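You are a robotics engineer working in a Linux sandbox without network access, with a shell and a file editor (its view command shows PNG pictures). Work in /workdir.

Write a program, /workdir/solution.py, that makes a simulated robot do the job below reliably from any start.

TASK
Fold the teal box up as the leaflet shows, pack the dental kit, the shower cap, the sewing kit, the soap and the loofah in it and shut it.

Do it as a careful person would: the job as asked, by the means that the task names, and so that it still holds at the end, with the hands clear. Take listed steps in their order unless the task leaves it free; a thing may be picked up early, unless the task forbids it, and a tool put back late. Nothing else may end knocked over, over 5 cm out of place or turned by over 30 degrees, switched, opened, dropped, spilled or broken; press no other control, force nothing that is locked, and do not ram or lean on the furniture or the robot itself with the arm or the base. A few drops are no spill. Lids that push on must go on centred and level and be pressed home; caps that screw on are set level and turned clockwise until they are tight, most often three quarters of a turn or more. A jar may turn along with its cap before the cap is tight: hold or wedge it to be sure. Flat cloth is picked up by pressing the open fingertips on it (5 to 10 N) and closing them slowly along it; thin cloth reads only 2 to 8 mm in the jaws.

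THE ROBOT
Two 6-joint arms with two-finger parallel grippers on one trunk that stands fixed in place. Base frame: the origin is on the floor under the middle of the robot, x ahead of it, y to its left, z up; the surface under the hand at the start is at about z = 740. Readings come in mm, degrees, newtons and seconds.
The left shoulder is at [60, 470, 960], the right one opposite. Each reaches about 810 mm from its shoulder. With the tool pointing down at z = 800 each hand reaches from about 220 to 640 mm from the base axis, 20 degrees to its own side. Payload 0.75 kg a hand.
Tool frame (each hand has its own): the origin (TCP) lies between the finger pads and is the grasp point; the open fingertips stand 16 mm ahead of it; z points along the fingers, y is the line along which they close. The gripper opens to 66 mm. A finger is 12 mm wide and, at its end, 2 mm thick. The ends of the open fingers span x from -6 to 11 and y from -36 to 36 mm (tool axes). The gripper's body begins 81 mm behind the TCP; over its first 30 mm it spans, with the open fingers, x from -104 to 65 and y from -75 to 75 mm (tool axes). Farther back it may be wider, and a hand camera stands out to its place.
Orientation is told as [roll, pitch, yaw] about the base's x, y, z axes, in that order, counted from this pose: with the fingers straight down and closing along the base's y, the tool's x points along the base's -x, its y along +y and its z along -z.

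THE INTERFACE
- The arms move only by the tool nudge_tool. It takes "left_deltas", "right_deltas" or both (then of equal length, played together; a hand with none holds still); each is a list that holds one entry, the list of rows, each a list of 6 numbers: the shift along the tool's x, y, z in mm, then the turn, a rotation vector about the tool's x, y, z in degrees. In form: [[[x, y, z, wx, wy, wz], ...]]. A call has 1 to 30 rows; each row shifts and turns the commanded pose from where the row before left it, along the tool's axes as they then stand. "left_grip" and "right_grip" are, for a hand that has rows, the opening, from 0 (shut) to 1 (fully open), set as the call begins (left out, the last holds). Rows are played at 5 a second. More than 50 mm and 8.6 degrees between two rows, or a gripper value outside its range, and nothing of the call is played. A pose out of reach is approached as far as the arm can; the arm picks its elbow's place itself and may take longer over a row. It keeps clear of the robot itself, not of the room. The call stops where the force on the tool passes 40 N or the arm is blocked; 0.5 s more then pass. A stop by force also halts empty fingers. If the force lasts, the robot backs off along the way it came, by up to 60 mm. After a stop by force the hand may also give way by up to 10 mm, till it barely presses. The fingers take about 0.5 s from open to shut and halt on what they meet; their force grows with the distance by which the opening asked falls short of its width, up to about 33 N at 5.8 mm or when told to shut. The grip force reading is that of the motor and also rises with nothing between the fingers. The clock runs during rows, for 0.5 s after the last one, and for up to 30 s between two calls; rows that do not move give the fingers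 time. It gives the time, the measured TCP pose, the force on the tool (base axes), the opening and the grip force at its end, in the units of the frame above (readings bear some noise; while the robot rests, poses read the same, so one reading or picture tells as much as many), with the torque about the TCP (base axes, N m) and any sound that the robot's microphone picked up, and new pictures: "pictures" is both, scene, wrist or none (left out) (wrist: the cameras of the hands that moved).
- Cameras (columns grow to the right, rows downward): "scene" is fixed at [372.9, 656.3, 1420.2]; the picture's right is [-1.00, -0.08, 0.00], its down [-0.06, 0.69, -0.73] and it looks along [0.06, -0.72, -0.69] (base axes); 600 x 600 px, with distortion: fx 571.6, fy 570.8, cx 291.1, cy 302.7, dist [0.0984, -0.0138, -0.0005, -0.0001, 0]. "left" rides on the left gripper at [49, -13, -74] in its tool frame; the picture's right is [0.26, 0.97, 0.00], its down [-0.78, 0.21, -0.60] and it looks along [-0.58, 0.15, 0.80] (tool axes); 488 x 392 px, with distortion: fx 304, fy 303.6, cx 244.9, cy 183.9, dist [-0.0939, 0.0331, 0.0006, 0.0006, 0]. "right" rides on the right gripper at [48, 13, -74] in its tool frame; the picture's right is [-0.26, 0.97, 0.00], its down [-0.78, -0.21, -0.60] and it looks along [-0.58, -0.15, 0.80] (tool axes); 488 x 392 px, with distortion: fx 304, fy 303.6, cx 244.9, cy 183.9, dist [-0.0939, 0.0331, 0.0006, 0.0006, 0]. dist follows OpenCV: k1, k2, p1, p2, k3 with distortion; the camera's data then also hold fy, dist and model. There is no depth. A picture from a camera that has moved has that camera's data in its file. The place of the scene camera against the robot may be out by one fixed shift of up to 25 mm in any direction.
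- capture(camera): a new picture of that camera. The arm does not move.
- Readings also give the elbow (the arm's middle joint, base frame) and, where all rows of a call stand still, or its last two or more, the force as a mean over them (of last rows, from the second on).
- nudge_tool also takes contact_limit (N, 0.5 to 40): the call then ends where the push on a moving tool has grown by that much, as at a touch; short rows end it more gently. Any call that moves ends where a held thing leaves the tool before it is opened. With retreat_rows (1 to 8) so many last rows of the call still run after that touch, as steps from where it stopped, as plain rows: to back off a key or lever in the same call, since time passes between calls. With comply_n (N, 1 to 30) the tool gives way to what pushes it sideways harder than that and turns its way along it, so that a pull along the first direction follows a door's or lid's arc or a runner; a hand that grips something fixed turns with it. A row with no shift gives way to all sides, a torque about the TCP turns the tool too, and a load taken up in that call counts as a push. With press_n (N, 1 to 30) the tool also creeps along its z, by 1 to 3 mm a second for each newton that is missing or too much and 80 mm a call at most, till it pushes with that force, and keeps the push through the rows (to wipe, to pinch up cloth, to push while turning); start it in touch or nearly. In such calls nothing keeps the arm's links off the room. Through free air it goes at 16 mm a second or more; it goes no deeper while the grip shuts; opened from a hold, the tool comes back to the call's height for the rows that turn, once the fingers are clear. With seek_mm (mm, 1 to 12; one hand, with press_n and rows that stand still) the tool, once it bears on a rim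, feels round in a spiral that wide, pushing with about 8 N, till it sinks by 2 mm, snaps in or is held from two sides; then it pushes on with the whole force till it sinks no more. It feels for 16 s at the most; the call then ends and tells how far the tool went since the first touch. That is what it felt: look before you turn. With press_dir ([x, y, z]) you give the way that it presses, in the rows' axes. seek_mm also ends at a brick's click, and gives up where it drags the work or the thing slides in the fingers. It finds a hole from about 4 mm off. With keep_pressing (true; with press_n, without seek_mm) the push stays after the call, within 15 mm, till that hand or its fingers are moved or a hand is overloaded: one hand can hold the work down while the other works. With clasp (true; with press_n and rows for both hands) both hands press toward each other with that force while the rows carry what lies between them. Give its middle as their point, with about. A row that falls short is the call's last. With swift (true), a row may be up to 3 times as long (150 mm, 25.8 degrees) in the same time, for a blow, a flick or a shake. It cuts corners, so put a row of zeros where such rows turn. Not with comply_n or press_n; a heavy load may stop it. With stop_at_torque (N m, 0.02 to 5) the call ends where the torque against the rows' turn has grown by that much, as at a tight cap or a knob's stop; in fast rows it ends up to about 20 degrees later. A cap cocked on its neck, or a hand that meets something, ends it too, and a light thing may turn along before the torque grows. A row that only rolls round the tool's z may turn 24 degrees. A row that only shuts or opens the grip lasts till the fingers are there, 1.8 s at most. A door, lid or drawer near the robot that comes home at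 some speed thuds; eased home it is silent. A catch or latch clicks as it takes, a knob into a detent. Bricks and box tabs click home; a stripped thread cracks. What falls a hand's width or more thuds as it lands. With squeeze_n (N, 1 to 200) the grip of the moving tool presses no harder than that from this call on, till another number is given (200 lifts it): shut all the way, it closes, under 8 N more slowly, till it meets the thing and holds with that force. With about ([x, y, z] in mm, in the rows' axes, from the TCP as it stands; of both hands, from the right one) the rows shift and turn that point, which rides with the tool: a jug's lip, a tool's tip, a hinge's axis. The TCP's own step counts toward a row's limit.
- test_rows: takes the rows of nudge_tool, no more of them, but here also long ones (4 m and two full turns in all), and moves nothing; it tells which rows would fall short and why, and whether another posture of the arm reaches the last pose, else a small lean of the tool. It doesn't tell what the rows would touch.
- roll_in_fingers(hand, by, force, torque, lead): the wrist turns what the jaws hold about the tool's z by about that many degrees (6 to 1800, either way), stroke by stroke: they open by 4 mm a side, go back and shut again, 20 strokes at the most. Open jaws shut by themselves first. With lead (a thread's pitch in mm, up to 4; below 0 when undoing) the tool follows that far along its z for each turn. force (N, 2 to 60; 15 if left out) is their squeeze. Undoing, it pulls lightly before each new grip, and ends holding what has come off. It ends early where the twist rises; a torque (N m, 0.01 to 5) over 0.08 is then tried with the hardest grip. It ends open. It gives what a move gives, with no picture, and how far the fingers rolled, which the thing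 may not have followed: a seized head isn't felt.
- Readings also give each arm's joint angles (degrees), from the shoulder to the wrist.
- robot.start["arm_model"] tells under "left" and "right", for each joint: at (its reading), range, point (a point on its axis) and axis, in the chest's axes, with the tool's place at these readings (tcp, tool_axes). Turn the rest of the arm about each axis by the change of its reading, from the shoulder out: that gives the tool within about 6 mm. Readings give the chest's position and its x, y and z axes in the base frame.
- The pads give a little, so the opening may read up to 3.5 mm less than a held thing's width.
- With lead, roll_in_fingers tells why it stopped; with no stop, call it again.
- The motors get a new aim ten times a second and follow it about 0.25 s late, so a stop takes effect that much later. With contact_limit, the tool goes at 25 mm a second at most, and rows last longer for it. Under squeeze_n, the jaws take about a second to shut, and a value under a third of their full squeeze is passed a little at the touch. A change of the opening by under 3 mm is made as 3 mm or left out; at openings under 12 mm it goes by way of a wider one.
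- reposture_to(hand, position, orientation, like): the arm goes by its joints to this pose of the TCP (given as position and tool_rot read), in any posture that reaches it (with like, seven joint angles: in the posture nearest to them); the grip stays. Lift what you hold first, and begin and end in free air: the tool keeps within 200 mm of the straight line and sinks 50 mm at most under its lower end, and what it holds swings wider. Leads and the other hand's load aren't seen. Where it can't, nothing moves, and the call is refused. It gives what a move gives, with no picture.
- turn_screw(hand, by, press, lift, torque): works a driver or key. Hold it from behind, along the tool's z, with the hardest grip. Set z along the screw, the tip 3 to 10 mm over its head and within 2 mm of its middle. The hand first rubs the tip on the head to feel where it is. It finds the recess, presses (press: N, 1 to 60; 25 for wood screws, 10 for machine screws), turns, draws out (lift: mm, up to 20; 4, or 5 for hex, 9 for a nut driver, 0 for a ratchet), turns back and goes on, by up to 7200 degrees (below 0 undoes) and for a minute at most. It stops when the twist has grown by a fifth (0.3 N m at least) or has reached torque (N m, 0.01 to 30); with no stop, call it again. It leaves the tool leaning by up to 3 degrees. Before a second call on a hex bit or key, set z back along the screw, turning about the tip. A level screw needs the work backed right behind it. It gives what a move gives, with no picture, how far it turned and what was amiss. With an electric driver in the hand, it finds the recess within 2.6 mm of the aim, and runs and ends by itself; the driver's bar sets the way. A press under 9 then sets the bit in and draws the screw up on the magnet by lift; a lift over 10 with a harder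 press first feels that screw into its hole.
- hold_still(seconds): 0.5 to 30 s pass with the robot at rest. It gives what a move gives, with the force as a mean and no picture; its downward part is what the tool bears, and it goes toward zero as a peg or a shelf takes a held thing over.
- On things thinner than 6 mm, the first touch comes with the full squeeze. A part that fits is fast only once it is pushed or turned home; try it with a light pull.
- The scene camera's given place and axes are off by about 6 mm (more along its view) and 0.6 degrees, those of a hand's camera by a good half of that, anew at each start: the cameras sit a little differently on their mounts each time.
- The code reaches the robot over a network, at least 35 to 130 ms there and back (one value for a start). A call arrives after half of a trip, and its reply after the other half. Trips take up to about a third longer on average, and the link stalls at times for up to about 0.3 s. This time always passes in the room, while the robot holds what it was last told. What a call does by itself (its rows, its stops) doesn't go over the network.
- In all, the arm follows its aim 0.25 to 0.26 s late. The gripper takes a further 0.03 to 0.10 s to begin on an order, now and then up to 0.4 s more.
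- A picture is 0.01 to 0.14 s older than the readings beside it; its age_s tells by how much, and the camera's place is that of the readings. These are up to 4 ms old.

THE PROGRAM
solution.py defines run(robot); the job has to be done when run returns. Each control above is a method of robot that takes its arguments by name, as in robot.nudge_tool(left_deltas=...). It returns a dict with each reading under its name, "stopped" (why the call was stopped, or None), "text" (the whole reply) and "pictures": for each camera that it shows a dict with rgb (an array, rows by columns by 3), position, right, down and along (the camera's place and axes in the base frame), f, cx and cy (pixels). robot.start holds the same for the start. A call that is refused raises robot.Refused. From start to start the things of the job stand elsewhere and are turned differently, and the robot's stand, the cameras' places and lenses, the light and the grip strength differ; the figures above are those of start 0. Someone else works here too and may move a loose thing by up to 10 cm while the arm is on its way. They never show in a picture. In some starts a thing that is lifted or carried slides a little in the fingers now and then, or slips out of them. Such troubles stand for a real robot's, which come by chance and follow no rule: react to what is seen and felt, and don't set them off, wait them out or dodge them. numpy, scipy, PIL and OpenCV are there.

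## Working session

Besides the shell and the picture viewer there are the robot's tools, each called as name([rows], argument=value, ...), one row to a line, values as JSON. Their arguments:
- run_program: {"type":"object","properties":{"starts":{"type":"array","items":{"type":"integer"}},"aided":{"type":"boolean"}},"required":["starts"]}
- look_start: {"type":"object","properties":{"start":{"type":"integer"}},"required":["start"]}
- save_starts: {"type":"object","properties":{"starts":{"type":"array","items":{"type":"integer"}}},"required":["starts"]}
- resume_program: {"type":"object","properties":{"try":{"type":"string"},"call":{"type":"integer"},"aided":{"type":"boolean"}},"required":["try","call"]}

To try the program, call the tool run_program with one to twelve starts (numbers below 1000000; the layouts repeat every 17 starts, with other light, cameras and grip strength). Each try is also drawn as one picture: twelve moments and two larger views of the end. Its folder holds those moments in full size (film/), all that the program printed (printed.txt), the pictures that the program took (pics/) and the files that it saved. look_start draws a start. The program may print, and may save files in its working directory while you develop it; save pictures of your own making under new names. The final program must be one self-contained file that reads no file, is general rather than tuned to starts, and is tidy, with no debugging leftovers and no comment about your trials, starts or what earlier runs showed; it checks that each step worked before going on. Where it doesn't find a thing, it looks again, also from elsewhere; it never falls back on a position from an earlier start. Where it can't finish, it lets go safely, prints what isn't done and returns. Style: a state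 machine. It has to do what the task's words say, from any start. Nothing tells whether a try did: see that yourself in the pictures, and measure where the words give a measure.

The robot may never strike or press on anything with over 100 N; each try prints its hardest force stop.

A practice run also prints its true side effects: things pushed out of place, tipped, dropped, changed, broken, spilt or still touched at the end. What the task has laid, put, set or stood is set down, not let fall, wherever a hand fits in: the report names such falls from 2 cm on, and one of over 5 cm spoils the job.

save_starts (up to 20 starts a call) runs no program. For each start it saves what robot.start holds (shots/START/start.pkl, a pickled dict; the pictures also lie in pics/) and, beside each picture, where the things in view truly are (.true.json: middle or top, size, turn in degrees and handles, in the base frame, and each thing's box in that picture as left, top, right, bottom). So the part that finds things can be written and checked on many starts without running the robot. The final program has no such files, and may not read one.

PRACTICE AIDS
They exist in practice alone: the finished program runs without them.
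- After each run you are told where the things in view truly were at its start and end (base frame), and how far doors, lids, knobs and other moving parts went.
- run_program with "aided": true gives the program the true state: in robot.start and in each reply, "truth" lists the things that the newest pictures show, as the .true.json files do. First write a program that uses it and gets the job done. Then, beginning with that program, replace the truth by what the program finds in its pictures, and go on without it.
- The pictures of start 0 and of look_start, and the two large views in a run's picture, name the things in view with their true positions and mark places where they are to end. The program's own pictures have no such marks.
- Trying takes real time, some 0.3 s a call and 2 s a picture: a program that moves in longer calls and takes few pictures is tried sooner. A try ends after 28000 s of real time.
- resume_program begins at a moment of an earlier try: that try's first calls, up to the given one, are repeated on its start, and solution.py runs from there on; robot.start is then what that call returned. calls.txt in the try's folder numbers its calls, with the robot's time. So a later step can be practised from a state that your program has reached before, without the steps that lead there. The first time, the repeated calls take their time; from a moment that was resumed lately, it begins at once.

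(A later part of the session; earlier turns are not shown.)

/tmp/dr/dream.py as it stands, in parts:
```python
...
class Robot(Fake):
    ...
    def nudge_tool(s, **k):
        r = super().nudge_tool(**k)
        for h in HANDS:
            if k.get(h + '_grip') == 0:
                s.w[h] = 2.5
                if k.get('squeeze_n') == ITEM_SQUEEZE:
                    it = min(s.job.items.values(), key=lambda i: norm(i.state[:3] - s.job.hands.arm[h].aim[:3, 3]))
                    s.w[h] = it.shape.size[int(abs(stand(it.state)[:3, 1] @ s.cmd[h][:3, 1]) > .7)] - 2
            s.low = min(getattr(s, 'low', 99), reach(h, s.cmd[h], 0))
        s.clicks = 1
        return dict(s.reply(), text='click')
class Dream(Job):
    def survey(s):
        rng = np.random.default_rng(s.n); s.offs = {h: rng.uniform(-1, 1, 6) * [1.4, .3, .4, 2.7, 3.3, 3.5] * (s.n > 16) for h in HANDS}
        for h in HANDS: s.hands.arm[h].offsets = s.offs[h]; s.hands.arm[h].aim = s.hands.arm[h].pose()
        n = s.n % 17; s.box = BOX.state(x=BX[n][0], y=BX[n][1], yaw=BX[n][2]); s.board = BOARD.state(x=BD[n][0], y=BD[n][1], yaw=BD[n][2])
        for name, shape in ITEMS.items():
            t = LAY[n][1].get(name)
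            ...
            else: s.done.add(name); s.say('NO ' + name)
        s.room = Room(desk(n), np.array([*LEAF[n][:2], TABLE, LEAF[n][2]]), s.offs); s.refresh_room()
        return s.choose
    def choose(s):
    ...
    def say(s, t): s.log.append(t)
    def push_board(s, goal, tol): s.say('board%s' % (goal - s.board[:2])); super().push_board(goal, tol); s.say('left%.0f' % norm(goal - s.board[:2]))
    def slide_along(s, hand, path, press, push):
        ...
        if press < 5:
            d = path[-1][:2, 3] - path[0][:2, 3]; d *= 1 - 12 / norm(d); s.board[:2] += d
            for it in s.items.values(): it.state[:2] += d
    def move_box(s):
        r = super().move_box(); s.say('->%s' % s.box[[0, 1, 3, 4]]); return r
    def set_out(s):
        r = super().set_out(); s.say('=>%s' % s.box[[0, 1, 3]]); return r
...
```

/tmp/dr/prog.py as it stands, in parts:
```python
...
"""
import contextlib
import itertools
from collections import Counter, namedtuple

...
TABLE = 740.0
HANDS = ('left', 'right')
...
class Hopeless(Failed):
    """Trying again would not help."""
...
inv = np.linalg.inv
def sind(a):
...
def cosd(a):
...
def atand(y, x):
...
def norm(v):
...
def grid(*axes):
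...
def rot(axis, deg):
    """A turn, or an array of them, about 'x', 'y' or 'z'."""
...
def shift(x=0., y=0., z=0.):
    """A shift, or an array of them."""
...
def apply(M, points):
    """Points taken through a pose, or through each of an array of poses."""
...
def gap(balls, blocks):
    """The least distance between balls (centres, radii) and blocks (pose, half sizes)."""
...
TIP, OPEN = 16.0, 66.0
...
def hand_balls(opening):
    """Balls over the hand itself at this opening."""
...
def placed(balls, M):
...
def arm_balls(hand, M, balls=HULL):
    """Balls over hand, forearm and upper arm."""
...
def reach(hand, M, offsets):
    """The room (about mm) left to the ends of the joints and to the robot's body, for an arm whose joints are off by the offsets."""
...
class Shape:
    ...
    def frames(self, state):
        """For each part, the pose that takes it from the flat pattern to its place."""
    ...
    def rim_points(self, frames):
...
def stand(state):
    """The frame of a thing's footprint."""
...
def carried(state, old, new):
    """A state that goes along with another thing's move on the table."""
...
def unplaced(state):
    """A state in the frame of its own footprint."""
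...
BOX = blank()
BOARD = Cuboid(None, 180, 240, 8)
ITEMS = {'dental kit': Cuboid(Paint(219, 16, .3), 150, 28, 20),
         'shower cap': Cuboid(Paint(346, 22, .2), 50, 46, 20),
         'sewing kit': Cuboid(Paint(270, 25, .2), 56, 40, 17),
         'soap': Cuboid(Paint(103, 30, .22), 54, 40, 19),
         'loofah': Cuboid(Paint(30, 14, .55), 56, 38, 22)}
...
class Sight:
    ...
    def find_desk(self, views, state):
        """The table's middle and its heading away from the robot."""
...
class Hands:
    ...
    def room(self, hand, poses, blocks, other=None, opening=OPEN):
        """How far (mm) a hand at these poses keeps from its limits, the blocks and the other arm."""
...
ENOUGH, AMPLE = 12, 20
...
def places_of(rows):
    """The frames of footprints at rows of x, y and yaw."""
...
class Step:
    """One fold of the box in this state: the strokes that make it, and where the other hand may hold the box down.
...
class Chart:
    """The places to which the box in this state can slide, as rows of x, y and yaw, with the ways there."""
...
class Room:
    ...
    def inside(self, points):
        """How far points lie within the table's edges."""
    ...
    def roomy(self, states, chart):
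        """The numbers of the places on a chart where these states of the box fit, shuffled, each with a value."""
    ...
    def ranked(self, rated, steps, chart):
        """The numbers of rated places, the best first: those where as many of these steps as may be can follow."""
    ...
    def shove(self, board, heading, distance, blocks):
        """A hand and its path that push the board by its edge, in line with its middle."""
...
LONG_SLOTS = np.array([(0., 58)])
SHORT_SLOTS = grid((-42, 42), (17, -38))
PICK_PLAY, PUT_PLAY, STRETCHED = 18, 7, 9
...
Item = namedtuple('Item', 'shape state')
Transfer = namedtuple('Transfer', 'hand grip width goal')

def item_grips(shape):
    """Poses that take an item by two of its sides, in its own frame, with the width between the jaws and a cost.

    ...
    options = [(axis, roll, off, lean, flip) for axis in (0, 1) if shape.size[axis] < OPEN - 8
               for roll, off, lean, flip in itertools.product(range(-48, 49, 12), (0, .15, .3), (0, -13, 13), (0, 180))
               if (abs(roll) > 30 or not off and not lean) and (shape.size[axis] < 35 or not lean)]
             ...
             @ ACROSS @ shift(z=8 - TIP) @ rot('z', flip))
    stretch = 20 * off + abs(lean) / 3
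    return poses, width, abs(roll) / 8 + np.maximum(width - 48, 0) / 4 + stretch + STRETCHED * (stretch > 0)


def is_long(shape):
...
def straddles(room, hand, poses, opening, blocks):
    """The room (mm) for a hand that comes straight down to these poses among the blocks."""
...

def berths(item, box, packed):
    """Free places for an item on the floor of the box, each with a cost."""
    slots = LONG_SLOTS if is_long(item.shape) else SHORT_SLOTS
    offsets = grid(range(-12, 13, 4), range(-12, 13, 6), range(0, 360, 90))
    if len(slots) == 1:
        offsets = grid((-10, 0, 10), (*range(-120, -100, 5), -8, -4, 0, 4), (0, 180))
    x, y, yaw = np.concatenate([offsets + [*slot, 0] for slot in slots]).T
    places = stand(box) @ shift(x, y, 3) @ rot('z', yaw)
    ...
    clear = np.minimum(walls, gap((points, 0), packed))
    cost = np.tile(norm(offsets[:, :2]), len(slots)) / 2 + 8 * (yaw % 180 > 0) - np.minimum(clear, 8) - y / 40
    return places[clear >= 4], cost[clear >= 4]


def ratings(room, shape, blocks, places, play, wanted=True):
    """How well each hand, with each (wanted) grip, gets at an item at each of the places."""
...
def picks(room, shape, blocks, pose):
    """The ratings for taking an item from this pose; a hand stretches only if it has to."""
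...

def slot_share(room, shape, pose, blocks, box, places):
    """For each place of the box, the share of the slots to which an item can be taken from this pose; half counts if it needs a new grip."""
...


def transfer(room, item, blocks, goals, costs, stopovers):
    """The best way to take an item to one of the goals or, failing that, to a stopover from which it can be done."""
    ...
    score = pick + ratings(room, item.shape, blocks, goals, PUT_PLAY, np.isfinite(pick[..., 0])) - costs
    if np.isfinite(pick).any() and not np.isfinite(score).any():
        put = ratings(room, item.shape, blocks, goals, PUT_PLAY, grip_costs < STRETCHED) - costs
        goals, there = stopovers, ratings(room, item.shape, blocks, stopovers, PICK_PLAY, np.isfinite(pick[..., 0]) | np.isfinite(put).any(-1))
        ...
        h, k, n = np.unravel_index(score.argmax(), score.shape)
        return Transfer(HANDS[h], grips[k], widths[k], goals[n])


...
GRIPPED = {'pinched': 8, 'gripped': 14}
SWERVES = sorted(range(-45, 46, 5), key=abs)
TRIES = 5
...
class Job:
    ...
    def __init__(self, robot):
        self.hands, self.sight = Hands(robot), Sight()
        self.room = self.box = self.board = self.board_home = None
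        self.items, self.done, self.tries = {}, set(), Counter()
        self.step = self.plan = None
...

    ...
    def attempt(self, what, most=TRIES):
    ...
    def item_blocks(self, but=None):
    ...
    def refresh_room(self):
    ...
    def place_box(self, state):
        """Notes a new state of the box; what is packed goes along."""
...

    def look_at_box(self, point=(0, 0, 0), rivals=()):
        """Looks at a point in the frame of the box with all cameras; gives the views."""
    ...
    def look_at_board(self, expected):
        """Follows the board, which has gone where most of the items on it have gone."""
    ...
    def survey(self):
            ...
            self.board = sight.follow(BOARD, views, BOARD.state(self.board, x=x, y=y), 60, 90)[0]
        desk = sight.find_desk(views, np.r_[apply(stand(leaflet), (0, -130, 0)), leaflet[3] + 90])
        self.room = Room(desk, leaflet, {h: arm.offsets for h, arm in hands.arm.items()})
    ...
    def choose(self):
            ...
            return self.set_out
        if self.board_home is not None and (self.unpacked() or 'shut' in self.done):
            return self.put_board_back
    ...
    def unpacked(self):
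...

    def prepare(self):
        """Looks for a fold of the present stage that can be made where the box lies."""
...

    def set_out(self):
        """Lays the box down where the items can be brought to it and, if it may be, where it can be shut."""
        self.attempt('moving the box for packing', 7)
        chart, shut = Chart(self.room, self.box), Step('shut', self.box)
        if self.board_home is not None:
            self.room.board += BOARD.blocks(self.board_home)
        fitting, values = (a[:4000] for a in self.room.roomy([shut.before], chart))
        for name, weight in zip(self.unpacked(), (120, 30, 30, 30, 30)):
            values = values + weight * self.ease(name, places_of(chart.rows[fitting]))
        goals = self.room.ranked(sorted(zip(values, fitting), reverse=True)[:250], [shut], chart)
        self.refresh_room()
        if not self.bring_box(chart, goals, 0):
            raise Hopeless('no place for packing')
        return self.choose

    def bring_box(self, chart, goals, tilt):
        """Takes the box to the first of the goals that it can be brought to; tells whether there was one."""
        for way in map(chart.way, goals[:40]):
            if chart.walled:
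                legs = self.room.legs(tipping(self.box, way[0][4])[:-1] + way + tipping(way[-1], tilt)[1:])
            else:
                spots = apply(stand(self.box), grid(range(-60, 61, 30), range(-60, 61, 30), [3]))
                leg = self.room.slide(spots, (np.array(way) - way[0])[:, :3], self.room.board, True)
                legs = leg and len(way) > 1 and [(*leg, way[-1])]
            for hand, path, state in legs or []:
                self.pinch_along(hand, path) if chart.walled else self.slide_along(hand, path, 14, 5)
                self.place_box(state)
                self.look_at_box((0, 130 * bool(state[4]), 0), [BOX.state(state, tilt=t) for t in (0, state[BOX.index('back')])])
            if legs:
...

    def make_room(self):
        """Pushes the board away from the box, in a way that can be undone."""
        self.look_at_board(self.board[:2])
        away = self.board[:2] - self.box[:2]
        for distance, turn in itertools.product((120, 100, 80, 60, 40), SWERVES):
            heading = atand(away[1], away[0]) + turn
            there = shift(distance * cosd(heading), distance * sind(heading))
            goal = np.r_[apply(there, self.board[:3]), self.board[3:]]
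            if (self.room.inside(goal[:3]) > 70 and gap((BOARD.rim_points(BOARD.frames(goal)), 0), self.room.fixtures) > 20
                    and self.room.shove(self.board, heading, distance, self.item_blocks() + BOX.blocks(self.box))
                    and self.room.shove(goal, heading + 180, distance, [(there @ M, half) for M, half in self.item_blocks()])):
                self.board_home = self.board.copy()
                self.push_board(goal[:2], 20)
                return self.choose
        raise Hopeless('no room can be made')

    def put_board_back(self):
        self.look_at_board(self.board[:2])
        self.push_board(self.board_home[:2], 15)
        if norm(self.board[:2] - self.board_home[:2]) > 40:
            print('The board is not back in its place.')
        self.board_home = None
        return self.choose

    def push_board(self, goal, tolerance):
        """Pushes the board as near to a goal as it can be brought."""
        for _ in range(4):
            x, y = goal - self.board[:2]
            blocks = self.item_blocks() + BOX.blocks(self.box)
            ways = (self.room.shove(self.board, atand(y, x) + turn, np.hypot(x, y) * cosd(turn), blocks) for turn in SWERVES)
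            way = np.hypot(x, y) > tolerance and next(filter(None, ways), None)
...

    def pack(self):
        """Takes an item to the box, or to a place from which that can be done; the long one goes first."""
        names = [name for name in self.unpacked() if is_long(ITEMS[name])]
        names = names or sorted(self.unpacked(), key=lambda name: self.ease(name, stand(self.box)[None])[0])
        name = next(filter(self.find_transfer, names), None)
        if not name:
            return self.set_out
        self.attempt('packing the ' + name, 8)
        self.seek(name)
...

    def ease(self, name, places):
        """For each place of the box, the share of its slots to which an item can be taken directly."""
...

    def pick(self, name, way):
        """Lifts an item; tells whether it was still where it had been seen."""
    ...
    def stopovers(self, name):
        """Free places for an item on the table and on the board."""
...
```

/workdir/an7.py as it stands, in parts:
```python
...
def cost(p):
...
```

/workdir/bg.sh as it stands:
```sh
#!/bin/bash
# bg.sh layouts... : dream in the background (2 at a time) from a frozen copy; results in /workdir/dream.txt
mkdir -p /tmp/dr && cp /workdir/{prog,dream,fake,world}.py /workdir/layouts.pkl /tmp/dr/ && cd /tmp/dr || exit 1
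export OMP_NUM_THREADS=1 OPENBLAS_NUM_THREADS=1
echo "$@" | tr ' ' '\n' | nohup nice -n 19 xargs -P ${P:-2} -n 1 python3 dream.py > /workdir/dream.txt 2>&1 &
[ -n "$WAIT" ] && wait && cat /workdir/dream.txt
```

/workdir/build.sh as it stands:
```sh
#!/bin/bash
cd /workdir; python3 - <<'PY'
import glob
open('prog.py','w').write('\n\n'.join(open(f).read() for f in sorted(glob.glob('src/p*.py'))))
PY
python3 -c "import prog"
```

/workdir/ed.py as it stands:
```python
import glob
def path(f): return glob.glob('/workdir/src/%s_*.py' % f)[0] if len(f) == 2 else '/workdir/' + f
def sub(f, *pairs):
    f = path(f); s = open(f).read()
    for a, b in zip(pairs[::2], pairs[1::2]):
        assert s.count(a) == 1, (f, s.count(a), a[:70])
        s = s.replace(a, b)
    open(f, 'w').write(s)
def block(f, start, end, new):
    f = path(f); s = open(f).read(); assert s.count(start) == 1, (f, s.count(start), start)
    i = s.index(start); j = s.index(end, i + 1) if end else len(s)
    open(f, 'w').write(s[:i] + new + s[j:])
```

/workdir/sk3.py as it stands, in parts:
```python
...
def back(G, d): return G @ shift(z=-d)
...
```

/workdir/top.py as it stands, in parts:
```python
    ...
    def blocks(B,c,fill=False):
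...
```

View /workdir/v/a.png

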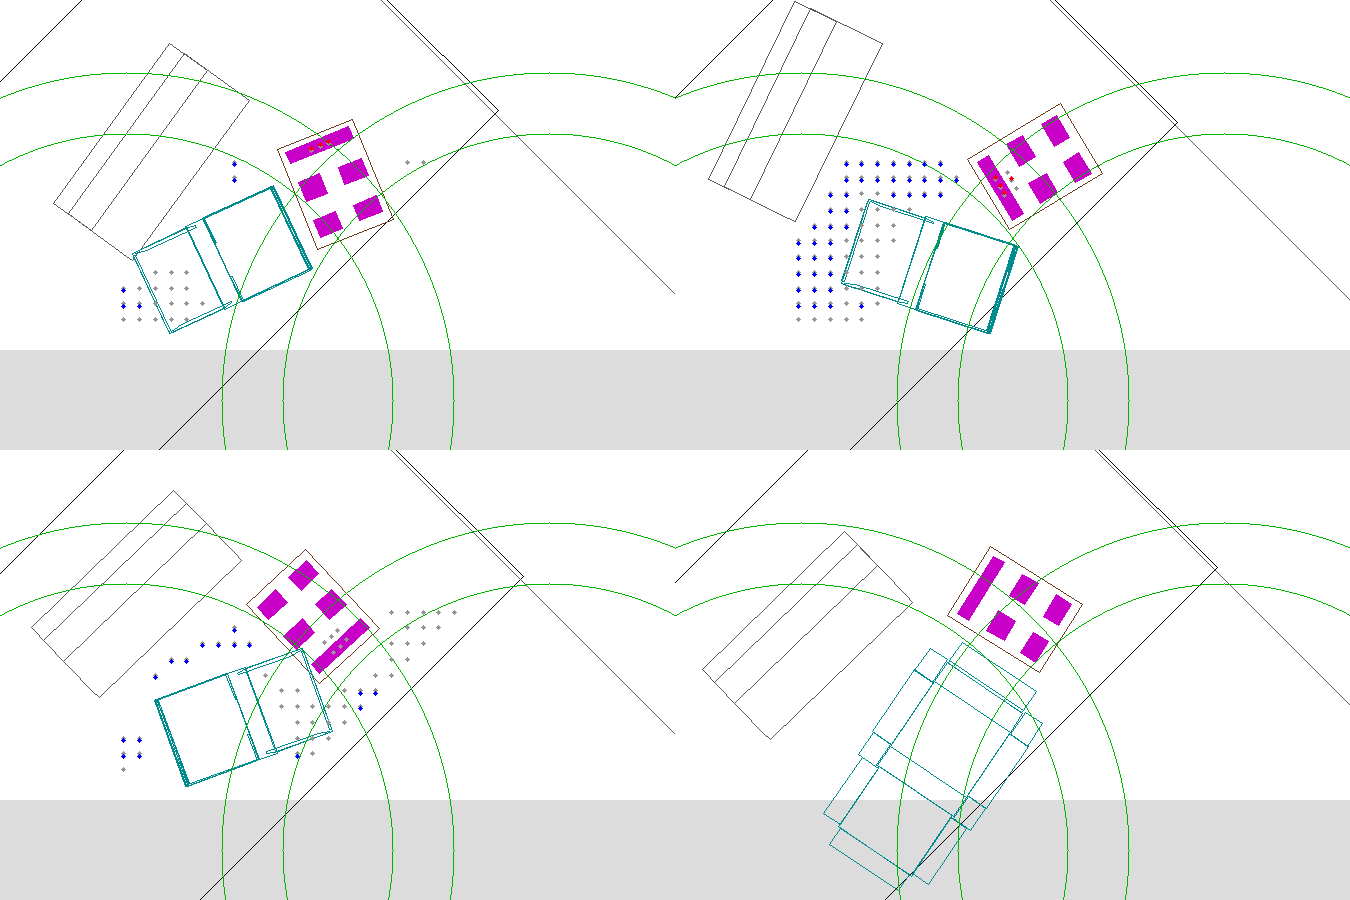

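```bash
cd /workdir && cp -r src src_077b && python3 - <<'E'
from ed import *
sub('p1', "import contextlib\n", "import contextlib\nimport copy\n")
sub('p7', "Transfer = namedtuple('Transfer', 'hand grip width goal')", "Transfer = namedtuple('Transfer', 'hand grip width goal direct')",
"range(-48, 49, 12), (0, .15, .3)", "(-54, *range(-48, 49, 12), 54), (0, .15, .3)",
"stretch = 20 * off + abs(lean) / 3", "stretch = 20 * off + abs(lean) / 3 + 4 * (abs(roll) > 50)",
'''def berths(item, box, packed):
    """Free places for an item on the floor of the box, each with a cost."""
''', '''def berths(item, box, packed, reserved):
    """Free places for an item on the floor of the box, each with a cost; the long slot may be reserved."""
''', '''        offsets = grid((-10, 0, 10), (*range(-120, -100, 5), -8, -4, 0, 4), (0, 180))
''', '''        offsets = grid((-10, 0, 10), (-8, -4, 0, 4), (0, 180))
    elif reserved:
        packed = packed + [(stand(box) @ shift(*LONG_SLOTS[0]), np.array([75., 24, 30]))]
''', "- np.minimum(clear, 8) - y / 40", "- np.minimum(clear, 8) + y / (4 if reserved else -40)",
"    if np.isfinite(pick).any() and not np.isfinite(score).any():\n", "    direct = np.isfinite(score).any()\n    if np.isfinite(pick).any() and not direct:\n",
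"goals[n])", "goals[n], direct)")
block('p7', 'def slot_share', 'def transfer', '''def slot_share(room, item, blocks, stopovers, box, places):
    """For each place of the box, the share of its slots to which an item can be taken; half counts if it needs a new grip."""
    shape, pose, card = item.shape, stand(item.state), BOX.blocks(box, ['base'])
    grips, widths, costs = item_grips(shape)
    slots = LONG_SLOTS if is_long(shape) else SHORT_SLOTS
    spots = shift(*slots.T, 3)[:, None] @ rot('z', np.arange(0, 360, 180 if is_long(shape) else 90))
    direct = np.isfinite(picks(room, shape, blocks, pose)[..., 0])
    there = np.isfinite(ratings(room, shape, blocks, stopovers, PICK_PLAY, direct | (costs < STRETCHED)))
    regripped = (there & there[direct].any(0)).any(-1)
    open_way = np.zeros(direct.shape + (len(places),), bool)
    for h, k in np.argwhere(direct):
        centres, radii = arm_balls(HANDS[h], pose @ grips[k], hand_balls(OPEN))
        open_way[h, k] = np.minimum(*(gap((apply(inv(places), centres + [0, 0, z]), radii), card) for z in (0, 50))) > 12
    share = np.zeros((len(places), len(slots)))
    for h, k in np.argwhere(direct | regripped):
        poses = spots @ grips[k]
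        worth = (1 - costs[k] / 60) * np.where(open_way[h, k], 1, .5 * regripped[h, k] * open_way.any((0, 1)))
        for slot, turn in np.argwhere(gap(placed(hand_balls(widths[k] + PUT_PLAY), poses), card) > 2):
            todo = np.flatnonzero(share[:, slot] < worth)
            todo = todo[straddles(room, HANDS[h], places[todo] @ poses[slot, turn], OPEN, []) > ENOUGH + 4]
            share[todo, slot] = worth[todo]
    return share.mean(1)


''')
sub('p8', "SWERVES = sorted(range(-45, 46, 5), key=abs)", "SWERVES = np.array(sorted(range(-80, 81, 5), key=abs))",
"self.items, self.done, self.tries = {}, set(), Counter()", "self.items, self.done, self.board_waits, self.tries = {}, set(), set(), Counter()",
"if self.board_home is not None and (self.unpacked() or 'shut' in self.done):", "if self.board_due():",
'''    def prepare(self):''', '''    def board_due(self):
        """Whether the board has been moved for something that is done now."""
        return self.board_home is not None and self.board_waits <= self.done

    def prepare(self):''',
"blocks) for turn in SWERVES)", "blocks) for turn in SWERVES[:19])",
'''    def look_at_box(self''', '''    def imagine(self, box, board):
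        """The job as it would be with the box and the board in these states."""
        then = copy.copy(self)
        then.board = board
        then.items = {name: Item(shape, carried(state, self.board, board) if state[2] > TABLE + 7 else state)
                      for name, (shape, state) in self.items.items()}
        then.place_box(box)
        return then

    def look_at_box(self''')
block('p8', '    def set_out', '    def bring_box', '''    def set_out(self):
        """Lays the box down where items can be brought to it and, if it may be, where it can be shut."""
        def serving(goals):
            useless = []
            for k in goals:
                x, y, yaw = row = chart.rows[k]
                if len(useless) < 25 and not any(norm((row - other) * [1, 1, 2]) < 50 for other in useless):
                    if self.imagine(BOX.state(self.box, x=x, y=y, yaw=yaw, tilt=0), board).next_item():
                        yield k
                    else:
                        useless.append(row)

        self.attempt('moving the box for packing', 9)
        chart, shut = Chart(self.room, self.box), Step('shut', self.box)
        board = self.board_home if self.board_due() else self.board
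        if self.board_home is not None:
            self.room.board += BOARD.blocks(self.board_home)
        fitting, values = (a[:4000] for a in self.room.roomy([shut.before], chart))
        for name, weight in zip(self.unpacked(), (120, 40, 40, 40, 40)):
            values = values + weight * self.imagine(self.box, board).ease(name, places_of(chart.rows[fitting]))
        rated = sorted(zip(values, fitting), reverse=True)
        goals = self.room.ranked(rated[:250], [shut], chart) + [k for _, k in rated[250:]]
        self.refresh_room()
        if not self.bring_box(chart, serving(goals), 0):
            raise Hopeless('no place for packing')
        return self.choose

''')
sub('p8', "for way in map(chart.way, goals[:40]):", "for way in map(chart.way, itertools.islice(goals, 40)):")
block('p8', '    def make_room', '    def put_board_back', '''    def make_room(self):
        """Pushes the board away from the box till the folds are made."""
        x, y = self.board[:2] - self.box[:2]
        self.board_waits = set(sum(self.queue[:-1] or self.queue, []))
        return self.shift_board((120, 100, 80, 60, 40), atand(y, x) + SWERVES, bool)

    def fetch_board(self):
        """Pushes the board so that an item on it comes within reach."""
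        name = self.unpacked()[0]
        self.board_waits = {name}
        return self.shift_board((70, 95, 120, 45), range(0, 360, 15), lambda then: then.within_reach(name) > AMPLE - 4)

    def shift_board(self, distances, headings, helps):
        """Pushes the board to the first place that helps and from which it can be pushed back."""
        self.attempt('moving the board')
        self.look_at_board(self.board[:2])
        for distance, heading in itertools.product(distances, headings):
            goal = self.board + distance * np.array([cosd(heading), sind(heading), 0, 0, 0])
            then, rim = self.imagine(self.box, goal), BOARD.rim_points(BOARD.frames(goal))
            if (self.room.inside(goal[:3]) > 70 and gap((rim, 0), self.room.fixtures + BOX.blocks(self.box)) > 20
                    and self.room.shove(self.board, heading, distance, self.item_blocks() + BOX.blocks(self.box))
                    and self.room.shove(goal, heading + 180, distance, then.item_blocks()) and helps(then)):
                self.board_home = self.board_origin
                self.push_board(goal[:2], 20)
                return self.choose
        raise Hopeless('the board cannot be brought to a better place')

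''')
sub('p8', "self.room = self.box = self.board = self.board_home = None", "self.room = self.box = self.board = self.board_home = self.board_origin = None",
"        desk = sight.find_desk(", "        self.board_origin = self.board.copy()\n        desk = sight.find_desk(")
block('p8', '    def pack(self)', '        self.attempt(\'packing the', '''    def pack(self):
        """Takes an item to the box, or to a place from which that can be done."""
        name = self.next_item()
        if not name:
            if any(self.within_reach(name) > -np.inf for name in self.unpacked()):
                return self.set_out
            return self.fetch_board if self.board_home is None else self.put_board_back
''')
block('p8', '    def ease(self', '    def pick(self', '''    def next_item(self):
        """The long item if it can be packed; else, of those that need no new grip, the one with the fewest slots to choose from."""
        ways = {}
        for name in self.unpacked():
            way = self.find_transfer(name)
            if way and is_long(ITEMS[name]):
                return name
            if way:
                ways[name] = (not way.direct, self.ease(name, stand(self.box)[None])[0])
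        return min(ways, key=ways.get, default=None)

    def within_reach(self, name):
        """The rating of the best grip on an item."""
        shape, state = self.items[name]
        return picks(self.room, shape, self.item_blocks(name), stand(state)).max()

    def ease(self, name, places):
        spots = self.stopovers(name)
        return slot_share(self.room, self.items[name], self.item_blocks(name), spots[spots[:, 2, 3] > TABLE + 7][::3],
                          BOX.state(unplaced(self.box), tilt=0), places)

    def find_transfer(self, name):
        item, others = self.items[name], self.item_blocks(name)
        goals = berths(item, self.box, others, any(is_long(ITEMS[other]) for other in self.unpacked() if other != name))
        return transfer(self.room, item, BOX.blocks(self.box, ['base']) + others, *goals, self.stopovers(name))

''')
sub('dream.py', "s.refresh_room()\n        return s.choose", "s.refresh_room(); s.board_origin = s.board.copy()\n        return s.choose",
"for it in s.items.values(): it.state[:2] += d", "for it in s.items.values(): it.state[:2] += d * (it.state[2] > 747)")
E
./build.sh; WAIT=1 ./bg.sh 13 12 9 10 | cut -c1-900
```

```text
13 r:L28 ->[307 138 56  0] board[ -13 -119] push:l42 left0 l> ->[371 122 62  0] l:R28 rfe:L28 lfe:R27 l> ->[339 10 -10  0] rbe:L28 lbe:L21 l> ->[339 74 14  0] f:R28 i:R27 t:L28 b:R28 l> ->[515 -22 44 36] rw:L28 lw:R28 f:L28 l> =>[339 26 -22] board[ 13 119] push:r15 left0 de:l36~ de:l0 lo:r24 sh:l24 so:r12 TROUBLE(the board cannot be brought to a better place) | FAIL sim 722 calls 392 pics 165 cpu 123 low 13
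12 drag:l0 ->[312 242 80  0] r:L24 ->[312 242 80  0] board[ 51 -109] push:l30 left0 l> ->[360 162 170  0] l:L28 rfe:L28 lfe:L28 lbe:L28 l> ->[424 146 134  0] rbe:L26 f:L28 i:L28 t:L28 l> ->[376 258 170  0] b:L28 f:R28 l> ->[312 290 212 36] rw:R28 lw:L28 l> =>[312 258 182] board[-51 108] push:r42 left0 de:l24 so:l48 sh:l48 lo:l24~ lo:l0 se:l12~ se:l12 l> ->[344 258 308  0] s:L17 | DONE sim 835 calls 447 pics 191 cpu 162 low 13
9 r:L13 ->[312 274 55  0] board[ 78 -92] push:l30 left0 l> ->[392 162 79  0] l:R28 rfe:L20 lfe:L17 lbe:L13 l> ->[408 130 157  0] rbe:L28 f:L28 i:L28 t:L28 l> ->[376 66 25  0] b:R28 l> ->[520 -30 49 36] rw:L28 lw:R22 f:L28 l> =>[344 146 13] board[-77 91] push:r42 left0 de:l36~ de:l0 se:r36 lo:r12 sh:l24 so:l12 l> ->[392 178 25  0] s:L17 | DONE sim 837 calls 433 pics 181 cpu 142 low 13
10 r:L23 l> ->[413 246 144  0] l:L24 rfe:L28 lfe:L28 rbe:L28 lbe:L25 l> ->[317 102 174  0] f:L28 i:L28 t:L28 l> ->[349 86 24  0] b:R28 l> ->[509 182 90 36] rw:L28 lw:R28 l> ->[589 278 126 36] f:R28 l> =>[333 102 -18] sh:r12 so:r12 l> =>[ 317 102 -180] de:r36~ de:r24 se:r48~ se:r12 lo:r36~ lo:r24 l> ->[381 246 -78  0] s:L17 | DONE sim 844 calls 442 pics 193 cpu 155 low -2
```

```bash
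cd /workdir && python3 - <<'E'
from ed import *
sub('p7', "(-54, *range(-48, 49, 12), 54), (0, .15, .3)", "range(-48, 49, 12), (0, .15, .3)", " + 4 * (abs(roll) > 50)", "")
sub('p8', '''                self.push_board(goal[:2], 20)
''', '''                awkward = [name for name in self.unpacked() if self.within_reach(name) < ENOUGH]
                self.push_board(goal[:2], 20)
                self.board_waits |= {name for name in awkward if self.within_reach(name) > ENOUGH + 3}
''')
sub('dream.py', "s.low = min(getattr(s, 'low', 99), reach(h, s.cmd[h], 0))", "s.low = min(getattr(s, 'low', 99), reach(h, s.cmd[h], 0))\n            if reach(h, s.cmd[h], 0) < 8: s.job.say('LOW%.0f' % reach(h, s.cmd[h], 0))")
E
./build.sh; cp dev_solution.py solution.py; ./bg.sh 30 27 13 10 26 29 17 18 19 20 21 22 23 24 25 28 31 32 33; cat solution.py
```

```text
import os, sys
os.environ['OMP_NUM_THREADS'] = os.environ['OPENBLAS_NUM_THREADS'] = '1'
sys.path.insert(0, '/workdir')
from devjob import run
```

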